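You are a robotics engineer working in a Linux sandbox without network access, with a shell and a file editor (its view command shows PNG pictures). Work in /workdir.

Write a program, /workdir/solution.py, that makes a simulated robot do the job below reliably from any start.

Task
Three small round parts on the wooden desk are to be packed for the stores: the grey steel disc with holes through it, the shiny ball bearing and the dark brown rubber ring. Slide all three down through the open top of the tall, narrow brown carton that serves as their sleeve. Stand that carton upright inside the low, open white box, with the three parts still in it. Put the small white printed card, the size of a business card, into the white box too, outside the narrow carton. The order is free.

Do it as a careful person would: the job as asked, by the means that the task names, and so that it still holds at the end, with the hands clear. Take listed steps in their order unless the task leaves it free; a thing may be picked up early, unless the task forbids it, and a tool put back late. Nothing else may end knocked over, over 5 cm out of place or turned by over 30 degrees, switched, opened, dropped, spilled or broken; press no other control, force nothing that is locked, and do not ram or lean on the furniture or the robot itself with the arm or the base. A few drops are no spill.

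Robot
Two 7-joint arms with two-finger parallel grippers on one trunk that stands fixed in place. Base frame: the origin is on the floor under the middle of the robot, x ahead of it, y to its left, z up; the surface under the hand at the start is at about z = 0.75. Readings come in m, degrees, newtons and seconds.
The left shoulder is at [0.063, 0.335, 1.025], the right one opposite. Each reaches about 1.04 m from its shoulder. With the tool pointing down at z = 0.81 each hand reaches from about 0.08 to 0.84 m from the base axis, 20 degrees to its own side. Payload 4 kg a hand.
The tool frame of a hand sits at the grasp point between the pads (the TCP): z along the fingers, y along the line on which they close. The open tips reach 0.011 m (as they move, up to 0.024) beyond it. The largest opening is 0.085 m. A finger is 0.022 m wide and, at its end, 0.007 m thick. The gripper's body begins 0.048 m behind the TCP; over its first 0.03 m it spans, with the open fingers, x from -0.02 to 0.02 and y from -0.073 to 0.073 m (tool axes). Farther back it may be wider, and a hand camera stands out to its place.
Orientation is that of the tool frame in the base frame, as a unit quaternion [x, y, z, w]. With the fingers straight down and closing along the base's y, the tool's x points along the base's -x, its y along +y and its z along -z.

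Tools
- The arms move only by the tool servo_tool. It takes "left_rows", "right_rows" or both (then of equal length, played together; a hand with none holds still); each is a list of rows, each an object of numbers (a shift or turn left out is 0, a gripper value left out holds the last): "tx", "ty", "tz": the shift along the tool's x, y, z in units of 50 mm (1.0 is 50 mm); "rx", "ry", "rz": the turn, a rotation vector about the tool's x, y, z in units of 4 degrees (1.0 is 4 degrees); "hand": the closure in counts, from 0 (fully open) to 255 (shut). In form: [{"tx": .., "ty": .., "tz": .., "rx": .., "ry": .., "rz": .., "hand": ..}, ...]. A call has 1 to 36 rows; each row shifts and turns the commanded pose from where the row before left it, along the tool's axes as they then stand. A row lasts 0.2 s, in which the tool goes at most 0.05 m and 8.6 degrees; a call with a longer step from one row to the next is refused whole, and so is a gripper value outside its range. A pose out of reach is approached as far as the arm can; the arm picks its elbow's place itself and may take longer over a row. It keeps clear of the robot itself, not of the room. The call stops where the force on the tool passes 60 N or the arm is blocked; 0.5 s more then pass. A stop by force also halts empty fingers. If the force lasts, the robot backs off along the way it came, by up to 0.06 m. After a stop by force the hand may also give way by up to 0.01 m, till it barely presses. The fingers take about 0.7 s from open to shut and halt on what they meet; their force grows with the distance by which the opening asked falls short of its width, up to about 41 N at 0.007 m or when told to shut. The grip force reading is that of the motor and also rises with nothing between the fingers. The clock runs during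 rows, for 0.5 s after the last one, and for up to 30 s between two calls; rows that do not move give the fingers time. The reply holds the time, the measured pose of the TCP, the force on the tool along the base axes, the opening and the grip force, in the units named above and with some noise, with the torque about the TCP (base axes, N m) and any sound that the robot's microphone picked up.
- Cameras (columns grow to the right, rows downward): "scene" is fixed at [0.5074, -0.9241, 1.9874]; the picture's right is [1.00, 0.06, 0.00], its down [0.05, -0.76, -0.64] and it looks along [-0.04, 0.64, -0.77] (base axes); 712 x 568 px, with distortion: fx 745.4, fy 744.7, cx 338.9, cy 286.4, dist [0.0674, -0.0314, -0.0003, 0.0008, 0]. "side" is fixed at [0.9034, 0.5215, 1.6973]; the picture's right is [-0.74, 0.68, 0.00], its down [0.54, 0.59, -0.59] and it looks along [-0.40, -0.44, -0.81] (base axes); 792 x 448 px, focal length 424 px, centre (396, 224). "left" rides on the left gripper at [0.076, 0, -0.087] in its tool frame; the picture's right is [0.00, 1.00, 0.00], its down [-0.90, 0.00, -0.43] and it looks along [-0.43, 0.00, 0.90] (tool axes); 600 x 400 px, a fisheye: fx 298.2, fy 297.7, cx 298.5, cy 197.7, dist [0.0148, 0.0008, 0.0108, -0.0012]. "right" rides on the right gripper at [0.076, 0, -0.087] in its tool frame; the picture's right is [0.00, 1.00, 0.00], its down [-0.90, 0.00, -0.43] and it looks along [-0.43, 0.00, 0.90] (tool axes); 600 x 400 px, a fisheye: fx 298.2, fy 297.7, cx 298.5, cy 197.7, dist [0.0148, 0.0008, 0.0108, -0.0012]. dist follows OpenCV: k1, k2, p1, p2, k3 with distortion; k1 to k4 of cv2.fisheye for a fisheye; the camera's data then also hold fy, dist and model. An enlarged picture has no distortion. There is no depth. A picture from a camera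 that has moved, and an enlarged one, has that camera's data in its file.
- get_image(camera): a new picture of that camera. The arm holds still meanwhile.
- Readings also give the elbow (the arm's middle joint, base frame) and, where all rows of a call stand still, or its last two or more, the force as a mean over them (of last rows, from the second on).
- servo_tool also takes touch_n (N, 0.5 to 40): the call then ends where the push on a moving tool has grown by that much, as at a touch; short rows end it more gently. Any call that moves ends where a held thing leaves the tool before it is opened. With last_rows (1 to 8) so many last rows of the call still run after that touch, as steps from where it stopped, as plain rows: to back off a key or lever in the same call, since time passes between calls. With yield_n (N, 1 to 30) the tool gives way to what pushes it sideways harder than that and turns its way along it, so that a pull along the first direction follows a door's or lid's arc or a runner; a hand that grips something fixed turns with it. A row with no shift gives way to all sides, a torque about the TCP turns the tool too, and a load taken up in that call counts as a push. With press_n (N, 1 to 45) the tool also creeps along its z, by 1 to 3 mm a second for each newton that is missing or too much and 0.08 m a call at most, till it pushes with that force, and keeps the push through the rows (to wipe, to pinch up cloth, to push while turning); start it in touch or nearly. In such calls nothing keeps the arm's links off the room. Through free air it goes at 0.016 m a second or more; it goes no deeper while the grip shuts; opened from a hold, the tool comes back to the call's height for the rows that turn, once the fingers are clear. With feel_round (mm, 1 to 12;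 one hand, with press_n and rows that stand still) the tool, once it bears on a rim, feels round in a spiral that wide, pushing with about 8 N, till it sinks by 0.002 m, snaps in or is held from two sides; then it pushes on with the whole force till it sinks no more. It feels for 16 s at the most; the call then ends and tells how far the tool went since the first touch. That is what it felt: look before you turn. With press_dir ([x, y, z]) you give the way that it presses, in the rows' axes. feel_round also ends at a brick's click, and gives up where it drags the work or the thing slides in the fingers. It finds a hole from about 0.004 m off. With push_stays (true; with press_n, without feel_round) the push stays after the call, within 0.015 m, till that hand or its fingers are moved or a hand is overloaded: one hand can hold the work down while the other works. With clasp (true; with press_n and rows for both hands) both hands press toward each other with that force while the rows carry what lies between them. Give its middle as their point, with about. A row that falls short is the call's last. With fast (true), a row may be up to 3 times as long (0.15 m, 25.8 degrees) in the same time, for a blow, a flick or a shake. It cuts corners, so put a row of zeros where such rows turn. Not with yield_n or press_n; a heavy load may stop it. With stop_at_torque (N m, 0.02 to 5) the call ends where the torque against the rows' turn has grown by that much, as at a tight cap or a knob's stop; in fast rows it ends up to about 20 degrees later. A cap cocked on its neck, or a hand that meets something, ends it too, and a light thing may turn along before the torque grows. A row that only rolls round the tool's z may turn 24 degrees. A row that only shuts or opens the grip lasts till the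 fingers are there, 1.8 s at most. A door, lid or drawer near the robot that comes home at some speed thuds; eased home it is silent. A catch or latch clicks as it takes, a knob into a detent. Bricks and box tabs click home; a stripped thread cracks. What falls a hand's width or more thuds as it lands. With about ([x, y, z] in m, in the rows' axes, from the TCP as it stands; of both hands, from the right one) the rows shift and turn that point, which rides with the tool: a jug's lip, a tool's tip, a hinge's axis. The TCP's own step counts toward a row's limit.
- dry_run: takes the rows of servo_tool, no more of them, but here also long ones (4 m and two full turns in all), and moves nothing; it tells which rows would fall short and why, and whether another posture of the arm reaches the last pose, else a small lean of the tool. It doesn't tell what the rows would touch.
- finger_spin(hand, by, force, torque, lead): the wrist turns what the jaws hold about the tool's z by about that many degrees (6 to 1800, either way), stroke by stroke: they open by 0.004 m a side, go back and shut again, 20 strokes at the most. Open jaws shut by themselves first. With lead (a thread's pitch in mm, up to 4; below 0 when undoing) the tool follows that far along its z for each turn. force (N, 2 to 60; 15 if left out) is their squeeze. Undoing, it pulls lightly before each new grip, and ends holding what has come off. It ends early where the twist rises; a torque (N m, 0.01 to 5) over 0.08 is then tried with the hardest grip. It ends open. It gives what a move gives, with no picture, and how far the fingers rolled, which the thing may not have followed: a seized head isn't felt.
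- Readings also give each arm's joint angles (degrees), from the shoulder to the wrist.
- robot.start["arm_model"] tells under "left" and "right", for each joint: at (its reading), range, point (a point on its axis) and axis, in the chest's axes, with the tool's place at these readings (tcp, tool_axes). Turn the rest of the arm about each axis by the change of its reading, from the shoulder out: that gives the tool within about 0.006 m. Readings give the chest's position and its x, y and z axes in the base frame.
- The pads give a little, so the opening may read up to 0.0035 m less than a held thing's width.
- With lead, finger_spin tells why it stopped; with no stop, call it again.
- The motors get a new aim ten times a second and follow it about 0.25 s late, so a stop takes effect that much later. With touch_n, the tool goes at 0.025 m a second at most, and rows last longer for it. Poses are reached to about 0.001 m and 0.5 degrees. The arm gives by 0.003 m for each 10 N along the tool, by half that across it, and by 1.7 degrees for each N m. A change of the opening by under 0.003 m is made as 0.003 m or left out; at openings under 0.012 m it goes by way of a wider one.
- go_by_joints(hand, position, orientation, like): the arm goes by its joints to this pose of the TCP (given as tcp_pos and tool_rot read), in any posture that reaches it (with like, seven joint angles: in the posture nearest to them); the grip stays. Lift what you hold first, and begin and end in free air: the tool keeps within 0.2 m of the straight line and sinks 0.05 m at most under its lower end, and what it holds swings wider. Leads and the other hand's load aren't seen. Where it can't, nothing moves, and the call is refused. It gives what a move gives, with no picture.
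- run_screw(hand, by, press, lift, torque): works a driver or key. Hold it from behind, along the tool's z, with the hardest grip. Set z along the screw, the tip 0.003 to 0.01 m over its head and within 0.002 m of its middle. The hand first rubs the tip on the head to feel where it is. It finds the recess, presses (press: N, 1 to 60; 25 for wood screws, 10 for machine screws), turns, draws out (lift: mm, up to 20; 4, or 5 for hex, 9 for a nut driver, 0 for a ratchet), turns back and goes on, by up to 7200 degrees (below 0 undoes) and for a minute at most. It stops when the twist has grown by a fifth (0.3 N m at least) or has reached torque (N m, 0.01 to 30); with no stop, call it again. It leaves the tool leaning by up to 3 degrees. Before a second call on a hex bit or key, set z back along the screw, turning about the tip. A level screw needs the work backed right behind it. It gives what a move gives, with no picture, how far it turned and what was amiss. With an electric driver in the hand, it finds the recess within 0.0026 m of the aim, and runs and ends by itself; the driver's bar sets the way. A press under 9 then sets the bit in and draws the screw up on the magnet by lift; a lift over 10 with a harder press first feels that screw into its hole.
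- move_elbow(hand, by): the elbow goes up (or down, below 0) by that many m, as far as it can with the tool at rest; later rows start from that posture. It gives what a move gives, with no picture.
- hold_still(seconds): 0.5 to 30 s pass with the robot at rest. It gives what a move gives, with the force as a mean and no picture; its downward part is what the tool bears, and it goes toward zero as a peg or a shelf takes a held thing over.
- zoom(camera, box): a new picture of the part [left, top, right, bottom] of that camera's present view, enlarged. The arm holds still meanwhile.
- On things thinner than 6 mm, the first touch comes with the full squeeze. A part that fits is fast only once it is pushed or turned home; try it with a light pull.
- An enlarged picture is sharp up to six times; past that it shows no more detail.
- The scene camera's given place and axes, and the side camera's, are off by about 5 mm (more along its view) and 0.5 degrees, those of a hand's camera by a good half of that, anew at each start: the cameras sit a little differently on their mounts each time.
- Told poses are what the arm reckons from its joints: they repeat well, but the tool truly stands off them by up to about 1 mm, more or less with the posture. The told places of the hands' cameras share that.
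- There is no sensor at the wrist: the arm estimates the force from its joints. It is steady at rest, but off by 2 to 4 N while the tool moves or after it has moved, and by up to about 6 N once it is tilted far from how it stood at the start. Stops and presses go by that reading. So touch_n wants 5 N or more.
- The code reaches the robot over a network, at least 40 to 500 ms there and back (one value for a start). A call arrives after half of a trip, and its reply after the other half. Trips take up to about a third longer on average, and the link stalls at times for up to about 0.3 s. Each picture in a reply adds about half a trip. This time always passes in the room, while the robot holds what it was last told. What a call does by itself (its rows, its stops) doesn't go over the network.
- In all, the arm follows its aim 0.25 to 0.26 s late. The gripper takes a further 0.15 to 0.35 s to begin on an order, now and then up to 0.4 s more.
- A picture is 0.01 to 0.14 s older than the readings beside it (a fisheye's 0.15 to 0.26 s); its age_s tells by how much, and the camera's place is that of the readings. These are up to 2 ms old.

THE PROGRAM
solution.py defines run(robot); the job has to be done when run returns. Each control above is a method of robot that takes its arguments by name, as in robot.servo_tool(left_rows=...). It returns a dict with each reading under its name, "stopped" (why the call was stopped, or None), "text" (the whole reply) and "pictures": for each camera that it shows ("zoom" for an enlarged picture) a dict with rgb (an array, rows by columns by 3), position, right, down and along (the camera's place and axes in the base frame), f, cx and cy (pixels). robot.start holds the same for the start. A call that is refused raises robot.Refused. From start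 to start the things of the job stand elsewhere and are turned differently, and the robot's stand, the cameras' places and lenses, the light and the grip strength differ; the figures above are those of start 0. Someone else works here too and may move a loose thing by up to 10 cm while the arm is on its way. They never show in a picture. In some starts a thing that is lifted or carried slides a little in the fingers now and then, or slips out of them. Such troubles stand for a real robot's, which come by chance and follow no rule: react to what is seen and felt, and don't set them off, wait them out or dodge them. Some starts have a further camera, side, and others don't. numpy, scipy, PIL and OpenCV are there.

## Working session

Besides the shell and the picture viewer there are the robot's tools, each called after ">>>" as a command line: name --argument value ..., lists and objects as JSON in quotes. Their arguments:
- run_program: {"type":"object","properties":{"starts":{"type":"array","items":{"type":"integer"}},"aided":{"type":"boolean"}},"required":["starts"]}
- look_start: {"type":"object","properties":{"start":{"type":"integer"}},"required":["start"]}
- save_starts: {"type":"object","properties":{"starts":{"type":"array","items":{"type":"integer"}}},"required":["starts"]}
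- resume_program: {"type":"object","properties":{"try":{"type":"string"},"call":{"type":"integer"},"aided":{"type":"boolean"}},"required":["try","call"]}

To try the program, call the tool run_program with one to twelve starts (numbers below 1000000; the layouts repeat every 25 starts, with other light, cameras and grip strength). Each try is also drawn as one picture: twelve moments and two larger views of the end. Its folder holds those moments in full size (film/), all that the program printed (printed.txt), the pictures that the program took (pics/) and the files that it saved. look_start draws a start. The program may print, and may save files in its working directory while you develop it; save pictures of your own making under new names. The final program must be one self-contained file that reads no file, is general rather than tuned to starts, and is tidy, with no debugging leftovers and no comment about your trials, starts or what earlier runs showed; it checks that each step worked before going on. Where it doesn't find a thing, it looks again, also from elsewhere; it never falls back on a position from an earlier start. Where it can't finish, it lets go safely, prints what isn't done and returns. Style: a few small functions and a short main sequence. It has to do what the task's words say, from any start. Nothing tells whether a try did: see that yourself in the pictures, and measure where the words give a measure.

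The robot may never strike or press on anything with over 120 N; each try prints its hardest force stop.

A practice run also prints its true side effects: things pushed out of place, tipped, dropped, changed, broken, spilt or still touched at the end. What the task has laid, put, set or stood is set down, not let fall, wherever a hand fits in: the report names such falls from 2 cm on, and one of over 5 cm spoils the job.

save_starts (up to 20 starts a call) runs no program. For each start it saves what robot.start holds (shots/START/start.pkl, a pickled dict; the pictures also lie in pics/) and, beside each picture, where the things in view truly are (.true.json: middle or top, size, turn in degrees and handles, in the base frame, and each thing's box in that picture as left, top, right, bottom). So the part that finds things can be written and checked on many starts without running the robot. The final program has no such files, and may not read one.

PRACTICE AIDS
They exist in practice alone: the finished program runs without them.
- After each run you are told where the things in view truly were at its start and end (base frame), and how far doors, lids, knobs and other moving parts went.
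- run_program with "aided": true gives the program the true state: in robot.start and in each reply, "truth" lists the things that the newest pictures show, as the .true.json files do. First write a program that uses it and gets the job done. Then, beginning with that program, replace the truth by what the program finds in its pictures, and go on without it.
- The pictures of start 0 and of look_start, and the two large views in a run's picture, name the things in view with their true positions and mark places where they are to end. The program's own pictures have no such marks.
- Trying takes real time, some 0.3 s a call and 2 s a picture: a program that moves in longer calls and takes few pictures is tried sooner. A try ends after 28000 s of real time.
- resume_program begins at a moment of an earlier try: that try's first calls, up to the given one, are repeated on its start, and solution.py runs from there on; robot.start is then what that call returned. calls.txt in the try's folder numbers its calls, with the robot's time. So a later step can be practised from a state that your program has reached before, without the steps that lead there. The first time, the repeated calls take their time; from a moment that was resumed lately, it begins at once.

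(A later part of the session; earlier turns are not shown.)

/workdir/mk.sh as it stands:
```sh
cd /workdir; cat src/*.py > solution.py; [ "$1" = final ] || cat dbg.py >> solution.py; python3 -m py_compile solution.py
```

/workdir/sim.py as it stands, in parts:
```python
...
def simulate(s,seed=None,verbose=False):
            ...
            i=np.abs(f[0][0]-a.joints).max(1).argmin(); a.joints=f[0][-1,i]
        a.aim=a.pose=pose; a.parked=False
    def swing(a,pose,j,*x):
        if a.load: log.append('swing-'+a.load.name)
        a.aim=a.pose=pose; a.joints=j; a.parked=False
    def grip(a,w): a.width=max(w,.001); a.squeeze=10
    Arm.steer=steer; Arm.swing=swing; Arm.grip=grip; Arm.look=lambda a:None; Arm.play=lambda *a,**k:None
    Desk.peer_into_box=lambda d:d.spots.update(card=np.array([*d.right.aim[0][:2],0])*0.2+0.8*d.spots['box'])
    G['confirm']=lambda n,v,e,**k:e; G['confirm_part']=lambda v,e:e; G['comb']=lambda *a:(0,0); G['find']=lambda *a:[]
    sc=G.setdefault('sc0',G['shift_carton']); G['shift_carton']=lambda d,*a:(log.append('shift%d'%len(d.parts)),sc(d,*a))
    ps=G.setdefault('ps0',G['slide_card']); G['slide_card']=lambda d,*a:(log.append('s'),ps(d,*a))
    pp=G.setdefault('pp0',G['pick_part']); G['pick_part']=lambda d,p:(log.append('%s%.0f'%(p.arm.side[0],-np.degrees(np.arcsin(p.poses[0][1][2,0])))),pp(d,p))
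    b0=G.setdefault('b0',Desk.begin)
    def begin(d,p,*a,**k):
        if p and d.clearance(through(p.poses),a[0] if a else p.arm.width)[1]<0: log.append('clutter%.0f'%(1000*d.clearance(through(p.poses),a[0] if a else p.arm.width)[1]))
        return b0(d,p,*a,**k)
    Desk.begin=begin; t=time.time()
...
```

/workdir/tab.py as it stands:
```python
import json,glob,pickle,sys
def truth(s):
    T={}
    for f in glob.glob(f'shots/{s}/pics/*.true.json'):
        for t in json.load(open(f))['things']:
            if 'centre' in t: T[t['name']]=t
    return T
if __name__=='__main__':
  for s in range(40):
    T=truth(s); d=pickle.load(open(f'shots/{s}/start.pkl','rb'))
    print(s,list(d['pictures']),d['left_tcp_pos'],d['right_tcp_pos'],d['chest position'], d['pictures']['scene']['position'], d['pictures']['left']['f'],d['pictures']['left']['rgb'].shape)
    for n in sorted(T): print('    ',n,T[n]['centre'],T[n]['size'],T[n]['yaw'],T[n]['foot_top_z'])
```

```bash
cd /workdir && cat src/c_arm.py src/d_scene.py
```

```text
# ---------------------------------------------------------------- arms

TRAVEL = DESK + 0.37                    # height at which the hands go from place to place
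OPEN = 0.0855
UPPER_ARM, FOREARM, HAND = 0.4208, 0.3143, 0.3095
SWIVELS = np.arange(-60, 61, 10)        # how far the elbow may swing to either side
CAMERA = np.array([0.076, 0, -0.087])   # the hand camera's place and axes in the tool frame
CAMERA_DOWN, CAMERA_ALONG = np.array([-0.9, 0, -0.43]), np.array([-0.43, 0, 0.9])


def in_the_way(width, load=()):
    """Balls round what blocks a hand camera's view: the fingers and their load."""
    hand = hand_balls(width)
    return np.array([*hand[hand[:, 2] > -0.09], *load])


def peeks(pose, balls, name, spot):
    """Poses beside a given one from which the camera sees a thing's outline past the balls."""
    points = to_room(spot, OUTLINES[name].points.reshape(-1, 3))
    for heading in range(0, 360, 45):
        for distance in (0.06, 0.09, 0.12, 0.15):
            position = pose[0] + turn("z", spot[2] + heading) @ [distance, 0, 0]
            rays = (points - position) @ pose[1] - CAMERA
            rays /= np.linalg.norm(rays, axis=1, keepdims=True)
            miss = np.linalg.norm(np.cross(rays[:, None], balls[:, :3] - CAMERA), axis=-1) - balls[:, 3]
            framed = (np.abs(rays @ CAMERA_DOWN) < 0.55) & (rays @ CAMERA_ALONG > 0.6)
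            if np.mean(framed & (miss.min(1) > 0.004)) > 0.75:
                yield position, pose[1]
                break


@dataclass
class Load:
    """A thing in a hand: a pose in which to set it down, and balls round it in the tool frame."""
    name: str
    rest: tuple
    balls: tuple = ()


class Arm:
    """One arm with its gripper and camera. A pose is (position, rotation matrix) of the tool."""

    def __init__(self, robot, side):
        self.robot, self.side = robot, side
        self.sign = 1 if side == "left" else -1
        self.senses = [-self.sign, 1, self.sign, 1, self.sign, 1, self.sign]
        model = robot.start["arm_model"][side]
        self.limits = np.array(model["range"])
        self.shoulder = np.add(robot.start["chest position"], model["point"][1])
        self.shift = None       # correction of the camera's place
        self.parked = False
        self.load = None
        self.note(robot.start)

    def note(self, reply, aim=None):
        """Take over the readings; rows count from the last aim as long as that was reached."""
        self.pose = (np.array(reply[f"{self.side}_tcp_pos"]),
                     Rotation.from_quat(reply[f"{self.side}_tool_rot"]).as_matrix())
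        self.joints = np.array(reply[f"{self.side}_joint angles"])
        self.width = reply[f"{self.side}_width"]
        self.squeeze = reply[f"{self.side}_finger_force"]
        reached = aim and not reply["stopped"] and np.linalg.norm(aim[0] - self.pose[0]) < 0.003
        self.aim = aim if reached else self.pose
        return reply

    def play(self, rows, aim, **options):
        self.parked = False
        return self.note(self.robot.servo_tool(**{f"{self.side}_rows": rows}, **options), aim)

    def rows(self, poses):
        rows = []
        for (p0, r0), (p1, r1) in zip([self.aim] + poses, poses):
            row = np.r_[(p1 - p0) @ r0 / 0.05, Rotation.from_matrix(r0.T @ r1).as_rotvec(True) / 4]
            rows.append(dict(zip(("tx", "ty", "tz", "rx", "ry", "rz"), row.tolist())))
        return rows

    def steer(self, pose, step, swing, **options):
        """Go straight to a pose; returns why the way ended early, or None."""
        way = between(self.aim, pose, step, swing)
        for first in range(0, len(way), 36):
            poses = way[first:first + 36]
            stopped = self.play(self.rows(poses), poses[-1], **options)["stopped"]
            if stopped:
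                return stopped
        return "it fell short" if np.linalg.norm(pose[0] - self.pose[0]) > 0.012 else None

    def move(self, pose, step=0.03, swing=6):
        stopped = self.steer(pose, step, swing)
        self.check_load()
        if stopped and "left the tool" in stopped:
            stopped = self.steer(pose, step, swing)
        if stopped:
            raise Setback(f"the {self.side} hand did not arrive: {stopped}")

    def creep(self, pose):
        """Go slowly, and no farther than to a touch; returns the distance still left."""
        self.steer(pose, 0.004, 2, touch_n=7)
        return np.linalg.norm(pose[0] - self.pose[0])

    def swing(self, pose, joints, splits=2):
        """Rise, and go by the joints to a pose in free air; by halves if the way is too long."""
        self.rise()
        self.parked = False
        try:
            reply = self.robot.go_by_joints(
                hand=self.side, position=pose[0].tolist(), like=joints.tolist(),
                orientation=Rotation.from_matrix(pose[1]).as_quat().tolist())
        except self.robot.Refused:
            if not splits:
                raise
            half = (self.joints + joints) / 2
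            self.swing(self.aloft(self.pose_at(half)), half, splits - 1)
            return self.swing(pose, joints, splits - 1)
        self.note(reply, pose)
        self.check_load()
        if reply["stopped"]:
            raise Setback(f"the {self.side} arm was stopped: {reply['stopped']}")

    def rise(self):
        if self.pose[0][2] < TRAVEL - 0.02:
            self.move(self.aloft(self.aim))

    def aloft(self, pose):
        """The pose at travel height over this one, drawn in as far as the arm's reach asks."""
        position = np.array([*pose[0][:2], max(TRAVEL, pose[0][2])])
        wrist = position - HAND * pose[1][:, 2] - self.shoulder
        room = np.sqrt((0.95 * (UPPER_ARM + FOREARM)) ** 2 - wrist[2] ** 2)
        position[:2] -= wrist[:2] * max(0, 1 - room / np.linalg.norm(wrist[:2]))
        return position, pose[1]

    def grip(self, width):
        self.play([{"hand": float(np.clip(255 * (1 - width / OPEN), 0, 255))}], self.aim)

    def grip_gently(self, width):
        """Shut in small steps on a frail thing of about this width, till the fingers feel it."""
        for opening in np.arange(width + 0.007, width - 0.011, -0.0033):
            self.grip(opening)
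            if self.squeeze > 4.5:
                return

    def release(self, width):
        self.check_load()
        self.load = None
        self.grip(width)

    def check_load(self):
        if self.load and not self.feels_something():
            name, self.load = self.load.name, None
            raise Setback(f"the {name} is not in the {self.side} hand")

    def feels_something(self):
        return self.width > 0.0004 and self.squeeze > 2

    def picture(self):
        self.play([{}], self.aim)
        return self.robot.get_image(camera=self.side)["pictures"][self.side], self.pose

    def view(self, picture, pose):
        hidden = in_the_way(self.width, self.load.balls if self.load else ())
        return View(picture, pose[1] @ self.shift, placed(hidden, pose))

    def look(self):
        return self.view(*self.picture())

    def slack(self, joints):
        """For each posture, how far its joints stay from their stops and from a straight wrist."""
        slack = np.minimum(joints - self.limits[:, 0], self.limits[:, 1] - joints).min((0, 2))
        return np.minimum(slack, joints[..., 5].min(0) - 8)

    def can_follow(self, poses):
        """Whether the arm can go straight on through the poses from the posture that it has."""
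        fan = self.postures(through([self.aim] + poses))
        if fan is None:
            return False
        akin = np.abs(fan[0][0] - self.joints)[:, 4:].max(1) < 25
        return bool(np.any(self.slack(fan[0])[akin] > 12))

    def pose_at(self, joints):
        angles = joints * self.senses
        upper = turn("ZYZ", angles[:3])
        lower = upper @ turn("y", angles[3])
        flange = lower @ turn("ZYZ", angles[4:])
        return self.shoulder + (UPPER_ARM * upper + FOREARM * lower + HAND * flange) @ UP, flange * [-1, -1, 1]

    def postures(self, poses):
        """Joint angles [pose, swivel, joint] and elbows [pose, swivel]; None if out of reach."""
        reach = np.array([p - HAND * r[:, 2] for p, r in poses])[:, None] - self.shoulder
        length = np.linalg.norm(reach, axis=-1, keepdims=True)
        if length.max() > UPPER_ARM + FOREARM - 0.01 or length.min() < 0.26:
            return None
        along = reach / length
        aside = np.cross(UP, along) / np.linalg.norm(along[..., :2], axis=-1, keepdims=True)
        swivel = np.radians(SWIVELS)[:, None]
        out = np.cos(swivel) * np.cross(along, aside) + np.sin(swivel) * aside
        lift = np.arccos((UPPER_ARM ** 2 + length ** 2 - FOREARM ** 2) / (2 * UPPER_ARM * length))
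        upper = np.cos(lift) * along + np.sin(lift) * out
        lower = (reach - UPPER_ARM * upper) / FOREARM
        hinge = np.cross(out, along)
        frames = [np.stack([np.cross(hinge, z), hinge, z], -1) for z in (upper, lower)]
        flange = np.array([r * [-1, -1, 1] for _, r in poses])[:, None]
        shoulder, wrist = twists(frames[0]), twists(np.swapaxes(frames[1], -1, -2) @ flange)
        leans_back = (upper * along)[..., :2].sum(-1) < 0
        shoulder[leans_back] = shoulder[leans_back] * [1, -1, 1] + [180, 0, 180]
        bend = np.degrees(np.arccos((upper * lower).sum(-1, keepdims=True)))
        joints = wrap(np.concatenate([shoulder, bend, wrist], -1) * self.senses)
        return np.unwrap(joints, period=360, axis=0), self.shoulder + UPPER_ARM * upper


def twists(frames):
    """The z-y-z angles of rotation matrices."""
    return np.degrees(np.stack([np.arctan2(frames[..., 1, 2], frames[..., 0, 2]),
                                np.arccos(np.clip(frames[..., 2, 2], -1, 1)),
                                np.arctan2(frames[..., 2, 1], -frames[..., 2, 0])], -1))


# ---------------------------------------------------------------- the desk, and ways over it

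CLUTTER = 0.1                           # height allowed for whatever else lies on the desk
CHAIR = 0.26                            # and for a chair's back in front of it


@dataclass
class Plan:
    """Poses for one arm to pass through, and its joint angles aloft over the first of them."""
    arm: Arm
    poses: list
    joints: np.ndarray
    merit: float


def best(plans):
    return max(filter(None, plans), key=lambda plan: plan.merit, default=None)


class Desk:
    """What has been seen on the desk, and the two arms that work over it."""

    def __init__(self, robot):
        self.arms = self.left, self.right = Arm(robot, "left"), Arm(robot, "right")
        self.corner = None      # the near left corner as a spot: its x runs along the left edge
        self.room = None        # for each cell of AREA, the distance to the other things
        self.spots, self.parts = {}, []
        self.mirages = []       # spots where a close look showed no part
        self.packed = 0         # parts let into the carton
        self.setbacks = self.surveys = 0
        self.chance = np.random.default_rng(0)

    def search(self):
        """Find all the things anew; look again from other places while one is missing."""
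        for _ in range(3):
            self.survey()
            if len(self.spots) == 3 and self.packed + len(self.parts) >= 3:
                return

    def survey(self):
        """Look over the whole desk with both hands."""
        views, offset = [], 0.03 * np.sin(2 * self.surveys)
        self.surveys += 1
        for arm in self.arms:
            self.park(arm)
        for arm in self.arms:
            rotation = pointing_down(0, -27)
            poses = [(np.array([x + offset, arm.sign * (y - 2 * offset), TRAVEL]), rotation)
                     for x, y in ((0.4, 0.38), (0.56, 0.3), (0.72, 0.12), (0.56, 0.04), (0.4, 0.1))]
            self.begin(self.plan(arm, poses), OPEN)
            shots = []
            for pose in poses:
                arm.move(pose, 0.045)
                shots.append(arm.picture())
            if arm.shift is None:
                arm.shift = camera_shift([picture for picture, _ in shots], *arm.pose, arm.width)
            views += [arm.view(*shot) for shot in shots]
        self.read(views)
        if "box" in self.spots and "card" not in self.spots:
            self.peer_into_box()

    def peer_into_box(self):
        """Look for the card straight down into each end of the box."""
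        for end in (-0.05, 0.05):
            view = self.look_at(to_room(self.spots["box"], [0, end, 0.1]), self.arms, lean=0)
            for spot in find(OUTLINES["card"].raised(WALL), [view], around(self.spots["box"], 0.07)):
                self.spots["card"] = spot
                return

    def read(self, views):
        wood = bare_wood(views)
        if self.corner is None:
            corners = find(OUTLINES["corner"], views, ndimage.binary_dilation(wood, iterations=25))
            if not corners:
                raise Setback("the desk's corner is not in sight")
            self.corner = corners[0]
        local = to_local(self.corner, AREA)
        top = (local[..., 0] > 0) & (local[..., 1] < 0)
        region = top & ndimage.binary_dilation(wood, iterations=40)
        found = {name: find(OUTLINES[name], views, region) for name in ("box", "carton", "card")}
        self.spots = {name: spots[0] for name, spots in found.items() if spots}
        parts = find(OUTLINES["part"], views, top & ndimage.binary_closing(wood | ~top, iterations=30))
        self.parts = [part for part in parts if sum(apart(part, m) < 0.01 for m in self.mirages) < 2][:3]
        clutter = ndimage.binary_opening(top & ~wood, iterations=9)
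        clutter[clutter] = self.gaps(AREA[clutter] + DESK * UP) > 0.035
        for name, radius in (("box", BOX[1] / 2), ("card", CARD[1] * 0.7)):
            if name in self.spots:
                clutter &= ~around(self.spots[name], radius)
        self.room = CELL * ndimage.distance_transform_edt(~clutter)

    def in_box(self, name):
        """Whether the middle of the named thing was seen inside the white box."""
        if not {name, "box"} <= set(self.spots):
            return False
        middle = to_local(self.spots["box"], to_room(self.spots[name], [0, 0, 0]))
        return bool(np.all(np.abs(middle[:2]) < BOX[:2] / 2 - 0.02))

    def blocks(self, skip):
        """The known obstacles as (spot, middle, size)."""
        if self.corner is not None and "chair" not in skip:
            yield self.corner, (-0.1, -1.3, 0), (0.14, 2, 2 * CHAIR)
        if "carton" in self.spots and "carton" not in skip:
            yield self.spots["carton"], (0, 0, CARTON[2] / 2), CARTON
        if "box" in self.spots:
            for way in np.array([(1, 0, 0), (-1, 0, 0), (0, 1, 0), (0, -1, 0)]):
                yield self.spots["box"], (way * (BOX - WALL) + UP * BOX) / 2, np.where(way, WALL, BOX)
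        for index, part in enumerate(self.parts):
            if index not in skip:
                yield part, (0, 0, 0), (0.04, 0.04, 0.028)

    def gaps(self, points, skip=()):
        """Distance from each point to the nearest known obstacle."""
        gaps = np.full(points.shape[:-1], 1.0)
        for spot, middle, size in self.blocks(skip):
            out = np.abs(to_local(spot, points) - middle) - np.divide(size, 2)
            gaps = np.minimum(gaps, np.linalg.norm(np.maximum(out, 0), axis=-1))
        return gaps

    def clutter_gaps(self, points):
        """Distance from each point to whatever else lies on the desk."""
        if self.room is None:
            return np.ones(len(points))
        level = ndimage.map_coordinates(self.room, ((points - AREA[0, 0]) / CELL).T[:2],
                                        order=0, mode="nearest")
        return np.hypot(level, np.maximum(points[:, 2] - DESK - CLUTTER, 0))

    def bare_room(self, points):
        """How much bare desk lies round the place under each point, the loose things aside."""
        points = np.atleast_2d(points) * [1, 1, 0] + DESK * UP
        local = to_local(self.corner, points)
        off_box = np.abs(to_local(self.spots["box"], points)) - BOX / 2
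        return np.min([self.clutter_gaps(points), local[:, 0], -local[:, 1], off_box.max(1)], 0)

    def risk(self, pose):
        """The cost of holding a thing where it would not fall on bare desk."""
        return 12 * np.clip(0.07 - self.bare_room(pose[0])[0], 0, 0.1)

    def clearance(self, way, width, skip=()):
        """How near a hand comes, on its way, to the known obstacles and to the other things."""
        balls = np.concatenate([placed(hand_balls(width), pose) for pose in way])
        return ((self.gaps(balls[:, :3], skip) - balls[:, 3]).min(),
                (self.clutter_gaps(balls[:, :3]) - balls[:, 3]).min())

    def plan(self, arm, poses, width=OPEN, skip=(), cost=0.0, like=None):
        """A plan to come from aloft and pass through the poses; None where that isn't safe."""
        corners = [arm.aloft(poses[0])] + poses
        if arm.postures(corners) is None:
            return None
        way = through(corners)
        gap, loose = self.clearance(way, width, skip)
        fan = arm.postures(way) if gap > 0.006 else None
        if fan is None:
            return None
        joints, elbows = fan
        wrists = np.array([behind(pose, HAND)[0] for pose in way])[:, None]
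        links = np.array([elbows + share * (end - elbows) for end in (arm.shoulder, wrists)
                          for share in (0.1, 0.3, 0.5, 0.7)])
        slack = arm.slack(joints) * (self.gaps(links[:, ::2]).min((0, 1)) > 0.065)
        change = (joints[0] - arm.joints) / 500 if like is None else (joints[0] - like) / 200
        ease = np.where(slack > 7, np.minimum(slack, 25) / 25 - np.abs(SWIVELS) / 90
                        - np.abs(joints[0, :, 4]) / 400 - np.abs(change).max(1), -np.inf)
        if ease.max() == -np.inf:
            return None
        merit = ease.max() + 80 * min(gap, 0.025) + 100 * min(loose, 0.015) - cost
        variety = self.chance.uniform(0, min(0.3 * self.setbacks, 1))
        return Plan(arm, poses, joints[0, ease.argmax()], merit + variety)

    def park(self, arm):
        if not arm.parked:
            pose = np.array([0.35, arm.sign * 0.65, TRAVEL + 0.03]), pointing_down(arm.sign * 30, -10)
            arm.swing(pose, self.plan(arm, [pose]).joints)
            arm.parked = True

    def low_way(self, plan):
        """Poses that bring a loaded hand straight to a plan's start, as low as is safe; or none."""
        ends = plan.arm.aim, plan.poses[0]
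        for height in np.linspace(max(end[0][2] for end in ends), TRAVEL, 8):
            way = [at_height(end, height) for end in ends]
            if min(self.clearance(through(way), plan.arm.width)) > 0.045:
                return way if plan.arm.can_follow(way + plan.poses) else []
        return []

    def begin(self, plan, width=None, alone=True):
        """Clear the other arm away and go to the plan's first pose; returns the arm."""
        if plan is None:
            raise Setback("no safe way was found for the next move")
        arm = plan.arm
        if width and arm.load:
            raise Setback(f"the {arm.side} hand is not free")
        if alone:
            self.park(self.left if arm is self.right else self.right)
        way = self.low_way(plan) if arm.load else []
        if not way:
            arm.swing(arm.aloft(plan.poses[0]), plan.joints)
        if width:
            arm.grip(width)
        for pose in way + plan.poses[:1]:
            arm.move(pose)
        return arm

    def look_at(self, point, arms, aside=0.0, lean=0.15):
        """A close view from above and a little from the robot's side, where the desk doesn't glare."""
        def plans():
            for arm, yaw, pitch, height in product(arms, range(-90, 91, 30), (-28, -15), (0.24, 0.32, 0.4)):
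                rotation = pointing_down(yaw, pitch)
                eye = point + [-lean * height, aside, height]
                yield self.plan(arm, [(eye - rotation @ CAMERA, rotation)],
                                cost=abs(yaw) / 200 + pitch / 10 + 6 * height + arm.parked)

        return self.begin(best(plans()), OPEN).look()

    def update(self, name, view, **options):
        self.spots[name] = confirm(name, view, self.spots[name], **options)
```

```bash
cd /workdir && cat src/e_parts.py src/f_carton.py src/g_card.py src/h_main.py; cat dbg.py
```

```text
# ---------------------------------------------------------------- the round parts

PART_OPEN, PART_SHUT = 0.064, 0.028
PART_BALL = 0.026                       # radius of a ball that covers a held part


def part_pose(spot, rotation):
    """The pose in which the very ends of the pads take a part that lies at a spot."""
    pad = rotation @ [-0.014 * rotation[2, 0], 0, tip_reach(0.04)]
    return np.array([*(spot - pad)[:2], DESK + 0.0015 + tip_drop(rotation, 0.038)]), rotation


def mouth_pose(carton, rotation, held):
    """The pose that dips a held part into the carton's mouth, the fingers just over the rim."""
    height = DESK + CARTON[2] + 0.006 + tip_drop(rotation, 0.038)
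    return np.array([*(carton - rotation @ held)[:2], height]), rotation


def plan_insert(desk, arm, taken_pitch):
    """The part only fits on edge, so the hand pitches over between taking and letting go."""
    carton, held = desk.spots["carton"], tip_reach(0.04) * UP
    hidden = in_the_way(0.04, [(*held, PART_BALL)])

    def plans():
        for side, skew, tilt in product((0, 180), (0, -10, 10), range(60, 81 + min(taken_pitch, 0), 10)):
            pose = mouth_pose(carton, pointing_down(carton[2] + side + skew, taken_pitch - tilt), held)
            for peek in peeks(above(pose, 0.05), hidden, "carton", carton) if arm.postures([pose]) else ():
                cost = abs(skew) / 20 + (80 - tilt) / 40 + 3 * apart(peek[0], pose[0]) + desk.risk(peek)
                yield desk.plan(arm, [peek, above(pose, 0.03), pose], 0.05, ["carton"], cost)

    return best(plans())


def plan_pick(desk):
    """The best way to take one of the parts such that the same hand can put it into the carton."""
    def plans():
        for arm, pitch in product(desk.arms, range(-20, 31, 10)):
            insert = plan_insert(desk, arm, pitch)
            for index, yaw in product(range(len(desk.parts)), range(0, 360, 15)) if insert else ():
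                pose = part_pose(desk.parts[index], pointing_down(yaw, pitch))
                yield desk.plan(arm, [above(pose, 0.055), pose], PART_OPEN, [index],
                                (pitch / 30) ** 2 - insert.merit, insert.joints)

    return best(plans())


def pick_part(desk, plan):
    """Take a part off the desk."""
    hover = plan.poses[0]
    desk.parts.sort(key=lambda part: apart(part, hover[0]))
    arm = desk.begin(plan, PART_OPEN)
    spot = confirm_part(arm.look(), desk.parts[0])
    if spot is None:
        desk.mirages.append(desk.parts[0])
        raise Setback("a part is not where it was expected")
    pose = part_pose(spot, hover[1])
    arm.move(above(pose, 0.025), 0.015)
    if arm.creep(pose) > 0.004:
        raise Setback("the fingers met something on the way down")
    arm.grip(PART_SHUT)
    held = (to_room(spot, 0.006 * UP) - arm.pose[0]) @ arm.pose[1] * [1, 0, 1]
    arm.load = Load("part", pose, [(*held, PART_BALL)])
    del desk.parts[0]
    arm.move(hover, 0.015)


def insert_part(desk, arm):
    """Turn the held part on edge over the carton and let it slide in."""
    pitch = -np.degrees(np.arcsin(arm.load.rest[1][2, 0]))
    plan = plan_insert(desk, arm, round(pitch))
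    desk.update("carton", desk.begin(plan).look())
    pose = mouth_pose(desk.spots["carton"], plan.poses[0][1], arm.load.balls[0][:3])
    arm.move(above(pose, 0.03), 0.02)
    if arm.creep(pose) > 0.004:
        arm.move(above(pose, 0.05), 0.01)
        raise Setback("the part did not enter the carton")
    arm.release(0.052)
    desk.packed += 1
    arm.move(above(pose, 0.04), 0.01)
    desk.update("carton", desk.look_at(to_room(desk.spots["carton"], 0.1 * UP), [arm]), radius=0.05)


def pack_parts(desk):
    """Put the parts into the carton, the handiest first; move the carton if it is in the way."""
    while desk.parts:
        plan = plan_pick(desk)
        if plan:
            pick_part(desk, plan)
            insert_part(desk, plan.arm)
        else:
            shift_carton(desk)


# ---------------------------------------------------------------- the carton

OVER_BOX = BOX[2] + 0.025               # the lift that takes the carton over the white box's wall


def carton_pose(spot, yaw, pitch, floor=0.0):
    """The pose that holds the standing carton just under its rim, clear of the knuckles."""
    depth = np.interp(abs(pitch), (15, 45), (0.02, 0.006))
    return to_room(spot, (floor + CARTON[2] - depth) * UP), pointing_down(spot[2] + yaw, pitch)


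def carton_balls(pose):
    """Balls round the carton that hangs upright from a hand in this pose, in the tool frame."""
    return np.c_[np.outer(np.linspace(0.005, 0.125, 5), -UP) @ pose[1], np.full(5, 0.046)]


def plan_carry(desk, goal, lift):
    """The best plan to carry the carton upright to a spot, with its grasp and its turn there."""
    options, carton, box = [], desk.spots["carton"], desk.spots["box"]
    for arm, flip, yaw, pitch in product(desk.arms, (0, 180), range(0, 360, 90), (0, -15, 15, -30, 30, -45)):
        start, end = (carton_pose(spot, yaw, pitch) for spot in (carton, goal + flip * UP))
        halts = [above(end, lift)]
        if apart(goal, box) < BOX[0] / 2:
            halts += peeks(halts[0], in_the_way(CARTON[0], carton_balls(end)), "box", box)
        for halt in halts:
            poses = [above(start, 0.1), start, above(start, lift), halt, above(end, lift), end]
            feet = np.array([position for position, _ in through(poses[2:5])]) - 0.1 * UP
            cost = (abs(pitch) / 45 + abs(wrap(goal[2] + flip - carton[2])) / 200 + (yaw % 180 == 0)
                    + 4 * (apart(start[0], halt[0]) + apart(halt[0], end[0]))
                    + (1.5 if halt is halts[0] else desk.risk(halt)))
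            plan = desk.gaps(feet, ["carton"]).min() > 0.055 and desk.plan(arm, poses, OPEN, ["carton"], cost)
            if plan:
                options.append((plan, (yaw, pitch), flip * UP))
    if not options:
        raise Setback("no hand can carry the carton to where it has to go")
    return max(options, key=lambda option: option[0].merit)


def pick_carton(desk, plan, grasp):
    """Take the carton by its top and carry it to where the plan looks ahead."""
    arm = desk.begin(plan, OPEN)
    desk.update("carton", arm.look())
    pose = carton_pose(desk.spots["carton"], *grasp)
    arm.move(above(pose, 0.05), 0.015)
    if arm.creep(pose) > 0.004:
        raise Setback("the fingers met the carton's rim")
    arm.grip_gently(CARTON[0 if grasp[0] % 180 else 1])
    del desk.spots["carton"]
    arm.load = Load("carton", pose, carton_balls(pose))
    arm.check_load()
    arm.move(at_height(pose, plan.poses[3][0][2]), 0.015)
    arm.move(plan.poses[3], 0.025, 5)
    return arm


def stand_carton(desk, arm, grasp, spot, floor):
    """Lower the held carton till it stands, let go, and see that it stays upright there."""
    pose = carton_pose(spot, *grasp, floor)
    hover = at_height(pose, arm.aim[0][2])
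    arm.move(hover, 0.02, 4)
    if arm.creep(above(pose, -0.003)) > 0.03:
        arm.move(hover, 0.01)
        raise Setback("the carton came down on something")
    arm.release(OPEN)
    arm.move(above(pose, 0.1), 0.015)
    desk.spots["carton"] = spot
    desk.update("carton", arm.look(), rise=floor)


def free_spot(desk):
    """A spot with room all round that both hands reach, off the card's way to the edge."""
    points = AREA[::10, ::10].reshape(-1, 3) + DESK * UP
    room = np.minimum(desk.gaps(points, ["carton", "chair"]), desk.bare_room(points))
    if "card" in desk.spots and not desk.in_box("card"):
        for point in np.linspace(desk.spots["card"], desk.corner, 10):
            room = np.minimum(room, apart(points.T, point) - 0.03)
    merit = np.minimum(room, 0.14) - 0.2 * apart(points.T, (0.7, 0.05))
    return points[merit.argmax()] * [1, 1, 0]


def shift_carton(desk):
    """Stand the carton on a free spot with its broad side to the robot."""
    spot = free_spot(desk)
    if apart(spot, desk.spots["carton"]) < 0.01:
        raise Setback("the carton has no better place to stand")
    way = np.linspace(desk.spots["carton"], spot, 20) * [1, 1, 0] + (DESK + 0.08) * UP
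    clear = min(desk.gaps(way, ["carton"]).min(), desk.clutter_gaps(way[3:]).min()) > 0.06
    plan, grasp, flip = plan_carry(desk, spot, 0.03 if clear else OVER_BOX)
    stand_carton(desk, pick_carton(desk, plan, grasp), grasp, spot + flip, 0.0)


def box_carton(desk):
    """Stand the carton in the half of the white box that the card leaves free."""
    card = desk.spots.get("card", desk.spots["box"])
    end = -np.copysign(0.033, to_local(desk.spots["box"], card)[1])

    def place():
        return np.array([*to_room(desk.spots["box"], [0, end, 0])[:2], desk.spots["box"][2] + 90])

    plan, grasp, flip = plan_carry(desk, place(), OVER_BOX)
    arm = pick_carton(desk, plan, grasp)
    if apart(arm.aim[0], place()) > 0.03:
        desk.update("box", arm.look())
    stand_carton(desk, arm, grasp, place() + flip, WALL)


# ---------------------------------------------------------------- the card

SLANT = 30                              # the card sticks out over the left edge at this angle
INSET = 0.011                           # with its middle this far from the edge
BITE = 0.02                             # how much of it the pads take
END_GRIP = np.array([0.009, CARD[1] / 2 - BITE + tip_reach(0), 0])      # TCPs in the card's frame
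SIDE_GRIP = np.array([BITE - CARD[0] / 2 - tip_reach(0), -0.008, 0])


def level(heading):
    """Tool orientation with the fingers level along a heading, one over the other."""
    return pointing_down(heading + 90, 0, -90)


def edge_spot(desk, inset):
    return np.array([*to_room(desk.corner, [0.085, -inset, 0])[:2], desk.corner[2] + SLANT])


def plan_slide(desk, goal):
    """A stroke with two fingertips on the card that brings it nearer to a spot."""
    card = desk.spots["card"].copy()
    card[2] = goal[2] + wrap(card[2] - goal[2], 180)
    strokes = np.ceil(max(apart(card, goal) / 0.2, abs(card[2] - goal[2]) / 45, 0.1))

    def plans(end):
        for arm, yaw, pitch in product(desk.arms, range(-90, 91, 30), (0, -15, -25, -35)):
            poses = []
            for spot in (card, end):
                rotation = pointing_down(spot[2] + yaw, pitch)
                tip = rotation @ [0.011 * np.sign(pitch), 0, tip_reach(0.016)]
                poses.append((to_room(spot, [0, -0.012, CARD[2]]) - tip, rotation))
            yield desk.plan(arm, [above(poses[0], 0.07), *poses], 0.016,
                            cost=abs(pitch) / 60 + abs(yaw) / 200 + arm.parked)

    for detour in (0, 25, -25, 50, -50, 75, -75, 100, -100):
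        end = card + turn("z", detour) @ (goal - card) / strokes
        way = np.linspace(card, end, 9)[2:] * [1, 1, 0] + DESK * UP
        room = min(desk.gaps(way).min(), desk.clutter_gaps(way).min() + 0.02,
                   desk.bare_room(end)[0] + 0.01 if detour else 1)
        plan = best(plans(end)) if room > 0.055 else None
        if plan:
            return plan, end
    return None, None


def reach_card(desk, plan):
    """Bring the fingertips to just over the card; returns whether it shows under them."""
    arm = desk.begin(plan, 0.016)
    if arm.creep(above(plan.poses[1], 0.006)) > 0.004:
        raise Setback("the hand met something on its way to the card")
    return refine(replace(OUTLINES["card"], step=0.3, least=2), [arm.look()], desk.spots["card"])[1] > SURE


def slide_card(desk, plan, end):
    """Press the fingertips on the card, draw it along and look where it has got to."""
    arm, card, (_, start, finish) = plan.arm, desk.spots["card"], plan.poses
    if not reach_card(desk, plan):
        sight_card(desk, [arm])
        if apart(card, desk.spots["card"]) > 0.008:
            return
        reach_card(desk, plan)
    press = dict(press_n=9, press_dir=(-UP @ start[1]).tolist())
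    arm.play([{}] * 6, None, push_stays=True, **press)
    target = np.array([*finish[0][:2], arm.pose[0][2]]), finish[1]
    arm.play([{}] + arm.rows(between(arm.aim, target, 0.0065, 2)), None, **press)
    arm.steer(above(arm.aim, 0.02), 0.004, 2)
    arm.aim = arm.pose
    desk.spots["card"] = end
    sight_card(desk, [arm])


def sight_card(desk, arms):
    """Look closely at the card, and at the desk's edge if that is near."""
    view = desk.look_at(to_room(desk.spots["card"], [0, 0, 0]), arms, -0.02)
    desk.update("card", view, radius=0.12)
    if apart(desk.spots["card"], edge_spot(desk, INSET)) < 0.07:
        corner, score = comb(OUTLINES["edge"], view, desk.corner, (0, 0.013, 2))
        if score > SURE:
            desk.corner = corner


def overhang_card(desk):
    """Slide the card till one end sticks out over the desk's left edge."""
    sight_card(desk, desk.arms)
    for _ in range(12):
        card, goal = desk.spots["card"], edge_spot(desk, INSET)
        twist = abs(wrap(card[2] - goal[2], 180))
        if abs(to_local(desk.corner, card)[1] + INSET) < 0.003 and apart(card, goal) < 0.02 and twist < 6:
            return
        if apart(card, goal) > 0.06 or twist > 15:
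            goal = edge_spot(desk, 0.04)
        plan, end = plan_slide(desk, goal)
        if plan:
            slide_card(desk, plan, end)
        else:
            shift_carton(desk)
    raise Setback("the card could not be slid to the edge")


def take_card(desk, arm, pose, length):
    """Creep round the card and shut the fingers gently on it; back off if they don't feel it."""
    before = arm.aim
    if arm.creep(pose) < 0.004:
        arm.grip(0.012)
        arm.grip(0)
    if not arm.feels_something() or arm.width > 0.004:
        arm.grip(0.025)
        arm.move(before, 0.01)
        raise Setback(f"the {arm.side} hand missed the card")
    lean = pointing_down(0, 0, -30 * arm.sign)
    edge = to_room(free_spot(desk), 0.002 * UP), lean
    arm.load = Load("card", behind(edge, tip_reach(0) - BITE + length))


def pinch_card(desk):
    """Take the overhanging end by its faces with the left hand and lift the card in over the desk."""
    card = desk.spots["card"].copy()
    card[2] = desk.corner[2] + SLANT + wrap(card[2] - desk.corner[2] - SLANT, 180)
    pose = to_room(card, END_GRIP + CARD[2] * UP), level(card[2] - 90)
    before = behind(pose, 0.04)
    arm = desk.begin(desk.plan(desk.left, [above(before, 0.1), before, pose], 0.025), 0.025)
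    arm.move(before, 0.015)
    take_card(desk, arm, pose, CARD[1])
    del desk.spots["card"]
    arm.move(above(pose, 0.015), 0.008)
    arm.move(above(behind(pose, -0.065), 0.08), 0.02)


def plan_hand_over(desk):
    """Plans for both hands to meet over bare desk, the card tilted up toward the right one."""
    options = []
    for x, y, yaw, height in product((0.17, 0.22), (0.2, 0.1, 0), (25, 40), (0.15, 0.22, 0.32)):
        middle = np.array([to_room(desk.corner, [x, y - desk.corner[1], 0])[0], y, DESK + height])
        card = turn("ZY", (yaw, 55))
        offer = middle + card @ END_GRIP, card @ level(-90)
        take = middle + card @ SIDE_GRIP, card @ level(0) * [-1, -1, 1]
        pair = [desk.plan(desk.left, [offer, behind(offer, 0.08)], 0.025, cost=5 * height),
                desk.plan(desk.right, [behind(take, 0.045), take], 0.025)]
        if all(pair) and min(desk.clearance([offer, take], 0.025)) > 0.05:
            options.append(pair)
    if not options:
        raise Setback("the hands have no room to meet")
    return max(options, key=lambda pair: pair[0].merit + pair[1].merit)


def hand_over(desk):
    """Pass the card to the right hand, which takes it by a long side."""
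    offer, take = plan_hand_over(desk)
    left = desk.begin(offer)
    take_card(desk, desk.begin(take, 0.025, alone=False), take.poses[1], CARD[0])
    left.release(0.025)
    left.move(offer.poses[1], 0.015)


def plan_lay(desk):
    """Stand the card's free edge near one end of the box, leaning toward the middle."""
    def plans():
        for end, lean, pitch in product((0, 180), (20, 28, 36), (0, -10, 10)):
            for flip in ([1, 1, 1], [-1, -1, 1]):
                spot = desk.spots["box"] + end * UP
                rotation = pointing_down(spot[2], 0, -lean) @ turn("y", pitch) * flip
                edge = rotation @ [0, 0, tip_reach(0) - BITE + CARD[0]]
                height = WALL + 0.003 + CARD[1] / 2 * abs(rotation[2, 0])
                pose = to_room(spot, [0, 0.014 - BOX[1] / 2, height]) - edge, rotation
                yield desk.plan(desk.right, [above(pose, 0.12), pose], 0.014,
                                cost=abs(pitch) / 10 - lean / 40)

    return best(plans())


def lay_card(desk):
    """Set the card's edge on the box's floor, and let it down off the lower finger."""
    plan, planned = plan_lay(desk), desk.spots["box"]
    arm = desk.begin(plan, alone=False)
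    desk.update("box", arm.look())
    pose = plan.poses[1][0] + (desk.spots["box"] - planned) * [1, 1, 0], plan.poses[1][1]
    arm.move(above(pose, 0.08), 0.015)
    if arm.creep(pose) > 0.015:
        arm.move(plan.poses[0], 0.015)
        raise Setback("the card did not reach the box's floor")
    arm.release(0.014)
    arm.creep(behind(arm.aim, 0.03))
    desk.peer_into_box()
    if not desk.in_box("card"):
        raise Setback("the card is not to be seen in the box")


def pack_card(desk):
    if plan_lay(desk) is None:
        shift_carton(desk)
    overhang_card(desk)
    pinch_card(desk)
    hand_over(desk)
    lay_card(desk)


# ---------------------------------------------------------------- the job

ROUNDS = 20                             # of looking and working, at the most


def undone(desk):
    """What is still missing, going by the last look at the desk."""
    checks = {"the three parts are not all in the carton": desk.packed >= 3 and not desk.parts,
              "the card is not in the white box": desk.in_box("card"),
              "the carton does not stand in the white box": desk.in_box("carton")}
    return [text for text, done in checks.items() if not done]


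def open_steps(desk):
    """The steps that are still to do and whose things are in sight."""
    if not {"carton", "box"} <= set(desk.spots):
        return []
    steps = {pack_parts: desk.parts,
             pack_card: "card" in desk.spots and not desk.in_box("card"),
             box_carton: not desk.in_box("carton")}
    return [step for step, needed in steps.items() if needed]


def set_down(desk, arm):
    """Put what a hand holds back on the desk."""
    rest = arm.load.rest
    desk.begin(desk.plan(arm, [above(rest, 0.05), rest], arm.width))
    arm.creep(rest)
    arm.release(PART_OPEN if arm.load.name == "part" else arm.width + 0.02)
    arm.creep(behind(arm.aim, 0.03))


def clear_hands(desk):
    """Leave both hands empty and up in the air."""
    for arm in desk.arms:
        with suppress(Setback, arm.robot.Refused):
            if arm.load:
                set_down(desk, arm)
            arm.rise()


def run(robot):
    desk = Desk(robot)
    for desk.setbacks in range(ROUNDS):
        try:
            desk.search()
            steps = open_steps(desk)
            if not steps:
                break
            for step in steps:
                step(desk)
        except (Setback, robot.Refused) as trouble:
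            print("Looking again:", trouble)
            clear_hands(desk)
    clear_hands(desk)
    print("Not done: " + "; ".join(undone(desk)) if undone(desk) else "Done.")


# ======== development wrapper
import sys as _s, time as _t, pickle as _pk, traceback as _tb
_log = open('log.txt', 'w'); _T = {}; _now = [0, 0]; _views = []
np.set_printoptions(precision=3, suppress=True, linewidth=220)
def _p(*a): print('[%d %.0fs]' % tuple(_now), *a, file=_log, flush=True)
class _R:
    def __init__(s, r): s.r = r; s.start = r.start; s.Refused = r.Refused; s.last = r.start; s.tr(r.start)
    def tr(s, rep):
        for t in rep.get('truth') or []:
            if 'centre' in t and t['name'] in ('narrow carton', 'small white box', 'supplier card', 'threading die', 'ball bearing', 'oil seal'):
                o = _T.get(t['name']); _T[t['name']] = t
                if o and (np.linalg.norm(np.subtract(o['centre'], t['centre'])) > 0.0025 or abs(o.get('tilt', 0) - t.get('tilt', 0)) > 2):
                    x = ''
                    for side in ('left', 'right'):
                        d = Rotation.from_quat(s.last[side + '_tool_rot']).inv().apply(np.subtract(t['centre'], s.last[side + '_tcp_pos']))
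                        if np.linalg.norm(d) < 0.11: x += ' in %s tool %s' % (side, (d * 1000).round(1))
                    _p('      TRUTH', t['name'], t['centre'], 'yaw', t.get('yaw'), 'tilt', t.get('tilt'), x)
    def __getattr__(s, n):
        def f(**k):
            try: rep = getattr(s.r, n)(**k)
            except s.r.Refused as e: _p('REFUSED', n, e, np.round(k.get('like', 0))); raise
            _now[0] += 1; _now[1] = rep.get('time', _now[1])
            if 'left_tcp_pos' in rep:
                s.last = rep; side = k.get('hand') or ('left' if 'left_rows' in k else 'right')
                if k.get(side + '_rows') != [{}]:
                    _p('   .', n[:5], side, len(k.get(side + '_rows', [])), rep[side + '_tcp_pos'], 'f', rep[side + '_ft_force'], 'w', rep[side + '_width'], rep[side + '_finger_force'], 'q', np.round(rep[side + '_joint angles']).astype(int), rep.get('heard', ''))
                if rep.get('heard'): _p('HEARD', rep['heard'])
            if rep['stopped']: _p('STOPPED', rep['stopped'][:150])
            s.tr(rep); return rep
        return f
def _wrap(name, owner=None):
    g = getattr(owner, name) if owner else globals()[name]
    def f(*a, **k):
        _p('>', name, *[x for x in a if isinstance(x, (str, int))]); return g(*a, **k)
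    setattr(owner, name, f) if owner else globals().__setitem__(name, f)
for _n in 'pick_part insert_part shift_carton box_carton pick_carton stand_carton slide_card pinch_card hand_over lay_card raise_carton set_down'.split():
    if _n in globals(): _wrap(_n)
_wrap('survey', Desk)
_low0 = Desk.low_way
def _low(s, plan):
    w = _low0(s, plan); _p('LOWWAY', plan.arm.load.name, w and round(w[0][0][2] - DESK, 3)); return w
Desk.low_way = _low
_cp0 = confirm_part
def confirm_part(view, e):
    s = _cp0(view, e); c = [_T[n] for n in ('threading die', 'ball bearing', 'oil seal') if n in _T]; x = ''
    if c and s is not None:
        c = min(c, key=lambda t: apart(t['centre'], s)); x = 'err %s %s' % (c['name'][-4:], ((s[:2] - c['centre'][:2]) * 1000).round(1))
    _p('FIND near part 1', '' if s is None else str(s) + x); return s
_find0 = find
def find(outline, views, region, *a):
    r = _find0(outline, views, region, *a)
    name = [n for n, o in OUTLINES.items() if o.points.shape == outline.points.shape and np.allclose(o.points[..., :2], outline.points[..., :2])]
    name = name[0] if name else '?'
    tn = {'carton': ['narrow carton'], 'box': ['small white box'], 'card': ['supplier card'], 'part': ['threading die', 'ball bearing', 'oil seal']}.get(name, [])
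    o = []
    for s in r:
        c = [_T[n] for n in tn if n in _T]; x = ''
        if c:
            c = min(c, key=lambda t: apart(t['centre'], s)); x = 'err %s %s %.1f' % (c['name'][-4:], ((s[:2] - c['centre'][:2]) * 1000).round(1), wrap(s[2] - c['yaw'], 180) * (name != 'part'))
        o.append('%s %.2f %s' % (s, likeness(outline, views, s[None])[0], x))
    _p('FIND', name, len(views), '|'.join(o)); return r
_view0 = Arm.view
def _view(s, picture, pose, **k):
    _views.append(dict(call=_now[0], side=s.side, pic={a: b for a, b in picture.items() if a != 'rgb'}, png=cv2.imencode('.png', picture['rgb'])[1], pose=pose, width=s.width, shift=s.shift, load=s.load and s.load.balls, truth=dict(_T), stack=[f.name for f in _tb.extract_stack()]))
    return _view0(s, picture, pose, **k)
Arm.view = _view
_init0 = Setback.__init__
def _init(s, *a): _p('SETBACK', *a); Exception.__init__(s, *a)
Setback.__init__ = _init
_run0 = run
def run(robot):
    try: _run0(_R(robot))
    except Exception: _p('CRASH', _tb.format_exc()); print(_tb.format_exc()[-80:])
    _p('cpu', _t.process_time()); _pk.dump(_views, open('views.pkl', 'wb'))
```

```bash
cd /workdir && sed -i "s/G\['comb'\]=lambda \*a:(0,0);/G['comb']=lambda *a:(0,0); G['refine']=lambda *a:(0,1);/" sim.py && nproc && cat lv.py ed.py lg.sh && (for s in n 20 21 22; do (timeout 550 python3 sim.py $s > v/sim_$s.txt 2>&1 &) ; done; sleep 200; tail -n 30 v/sim_*.txt | cut -c1-260)
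```

```text
2
import glob,time,types,pickle
exec(''.join(open(f).read() for f in sorted(glob.glob('/workdir/src/*.py'))))
from cam import start
np.set_printoptions(precision=3,suppress=True,linewidth=200)
def recs(run):
    V=pickle.load(open(glob.glob(f'runs/{run}*/views.pkl')[0],'rb'))
    for r in V:
        r['pic']['rgb']=cv2.imdecode(r['png'],1)
        r['view']=Arm.view(types.SimpleNamespace(width=r['width'],shift=r['shift'],load=None if r.get('load') is None else types.SimpleNamespace(balls=r['load'])),r['pic'],r['pose'])
    return V
def d(p):
    if not p: return None
    R=p.poses[-1][1]; return '%s yaw %.0f pitch %.0f m %.2f q%s'%(p.arm.side,np.degrees(np.arctan2(R[1,0],R[0,0])),-np.degrees(np.arcsin(R[2,0])),p.merit,p.joints.round().astype(int))
def desk(run):
    V=recs(run); D=Desk(types.SimpleNamespace(start=start(0))); D.read([r['view'] for r in V[:10]]); return D
from tab import truth
def true_corner(s):
    c=truth(s%25)['supplier card']; yaw=c['yaw']-9.6
    return np.array([*(np.array(c['centre'])-turn('z',yaw)@[0.348,-0.255,0])[:2],yaw])
import glob
def sub(p,a,b):
    p=glob.glob('/workdir/src/'+p+'*')[0] if len(p)==1 else p
    s=open(p).read(); assert s.count(a)==1,(p,s.count(a),a); open(p,'w').write(s.replace(a,b))
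# usage: lg.sh run [from-call] [all]
for d in runs/$1*; do echo "== $d"; if [ -n "$3" ]; then cat $d/log.txt; else grep -v "\]    \. " $d/log.txt; fi | grep "^\[" | awk -v n=${2:-0} -v m=${4:-9999} '{k=substr($1,2)+0} k>=n && k<=m' | cut -c1-190; done
==> v/sim_20.txt <==
0 20 3s moved r card s s s s s
1 20 3s moved r card shift0 s s s s
2 20 3s moved r card s s s s
3 20 2s moved r card s s s s s
4 20 3s moved r card s s s s
5 20 3s moved r card s s s s s
6 20 3s moved r card s s s s s s
7 20 2s moved r card s s s swing-card
8 20 3s moved r card s s s s
9 20 3s moved r card s s s s
10 20 2s moved r card s s s
11 20 3s moved r card shift0 UNREACH s s s s
12 20 3s moved r card s s s s
13 20 3s moved r card s s s s s
14 20 3s moved r card s s s s
15 20 2s moved r card s s s
16 20 3s moved r card s s s s
17 20 1s moved r card shift0 shift0 FAIL ['overhang_card', '<lambda>', 'shift_carton'] the carton has no better place to stand {'box': array([   0.58 ,   -0.133, -142.   ]), 'card': array([  0.698,  -0.169, 168.968]), 'carton': array([0.78, 0.04, 0.  ])}[]
18 20 2s moved r card s s s swing-card
19 20 3s moved r card s s s s swing-card
20 20 3s moved r card s s s
21 20 3s moved r card s s s s s
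22 20 3s moved r card s s s s s swing-card
23 20 3s moved r card s s s s
24 20 3s moved r card s s s s

==> v/sim_21.txt <==
0 21 2s moved r card s s s s
1 21 2s moved r card s s s
2 21 3s moved r card s s s s
3 21 2s moved r card s s s
4 21 3s moved r card s s s s
5 21 2s moved r card s s s
6 21 3s moved r card s s s s
7 21 2s moved r card s s s s swing-card
8 21 3s moved r card s s s s
9 21 3s moved r card s s s s
10 21 3s moved r card shift0 UNREACH s s s s swing-card
11 21 3s moved r card s s s s
12 21 3s moved r card s s s clutter-0 s s s s
13 21 3s moved r card s s s s s s
14 21 2s moved r card s s s
15 21 3s moved r card s s s s s s
16 21 3s moved r card shift0 UNREACH s s s s
17 21 3s moved r card s s s s
18 21 3s moved r card s s s s s swing-card
19 21 3s moved r card s s s s s swing-card
20 21 3s moved r card s s s
21 21 2s moved r card s s
22 21 2s moved r card s s s swing-card
23 21 3s moved r card shift0 UNREACH s s s s
24 21 2s moved r card s s s s

==> v/sim_22.txt <==
0 22 2s moved r card s s s
1 22 2s moved r card s s s
2 22 3s moved r card s s s s s
3 22 1s moved r card shift0 shift0 FAIL ['overhang_card', '<lambda>', 'shift_carton'] the carton has no better place to stand {'box': array([   0.674,   -0.212, -103.   ]), 'card': array([ 0.703, -0.131,  7.174]), 'carton': array([  0.8 ,   0.06, 180.  ])}[]
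4 22 3s moved r card s clutter-3 s s s
5 22 3s moved r card s s s s s s
6 22 3s moved r card shift0 s s s s s swing-card
7 22 2s moved r card s s s swing-card
8 22 3s moved r card s s s
9 22 3s moved r card s s s s
10 22 2s moved r card s s s s
11 22 3s moved r card s s s s
12 22 3s moved r card s s s s s
13 22 3s moved r card s s s s s
14 22 3s moved r card s s s s
15 22 3s moved r card s s s s
16 22 3s moved r card shift0 s s s s
17 22 2s moved r card s s s
18 22 2s moved r card s s s swing-card
19 22 3s moved r card s s s s swing-card
20 22 3s moved r card s s s
21 22 3s moved r card s s s s s
22 22 3s moved r card s s s s s s swing-card
23 22 2s moved r card s s s
24 22 2s moved r card s s s

==> v/sim_n.txt <==
0 None 10s r10 r10 r30 s s s
1 None 12s l10 r10 shift1 l20 swing-part s s s
2 None 16s r10 r10 r20 s s s
3 None 13s l20 l20 shift1 l20 swing-part s s s
4 None 13s l10 l10 l10 s s s
5 None 7s r10 r10 r30 swing-part s s s
6 None 5s l10 l30 swing-part l-0 s s s
7 None 5s l10 r-0 l-10 s s s swing-card
8 None 6s l10 l10 l30 s s s
9 None 5s l10 swing-part l10 swing-part shift1 r10 swing-part s s s
10 None 4s l20 swing-part r10 r30 clutter-5 s s s
11 None 7s l10 l10 l-0 s s s
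12 None 4s r20 r20 r10 s s s
13 None 4s r20 r20 l10 swing-part s s s
14 None 6s l10 r10 swing-part l10 s s s
15 None 6s l10 l10 r-10 s s s
16 None 6s r10 l10 r10 s s s
17 None 5s r10 swing-part r30 l20 s s s
18 None 3s l-0 l-10 l30 swing-part s s s swing-card
19 None 3s r10 swing-part r20 swing-part r10 s s s swing-card
20 None 5s l10 l10 l30 swing-part s s s
21 None 6s shift3 UNREACH l10 l20 r10 s s s
22 None 6s r10 swing-part l-0 swing-part shift1 r20 swing-part s s s
23 None 5s l10 l10 r30 swing-part s s s
24 None 4s l20 swing-part l20 r10 s s s
```

```bash
cd /workdir && pkill -f sim.py; bash mk.sh && wc -l solution.py
```

```text
1310 solution.py
```

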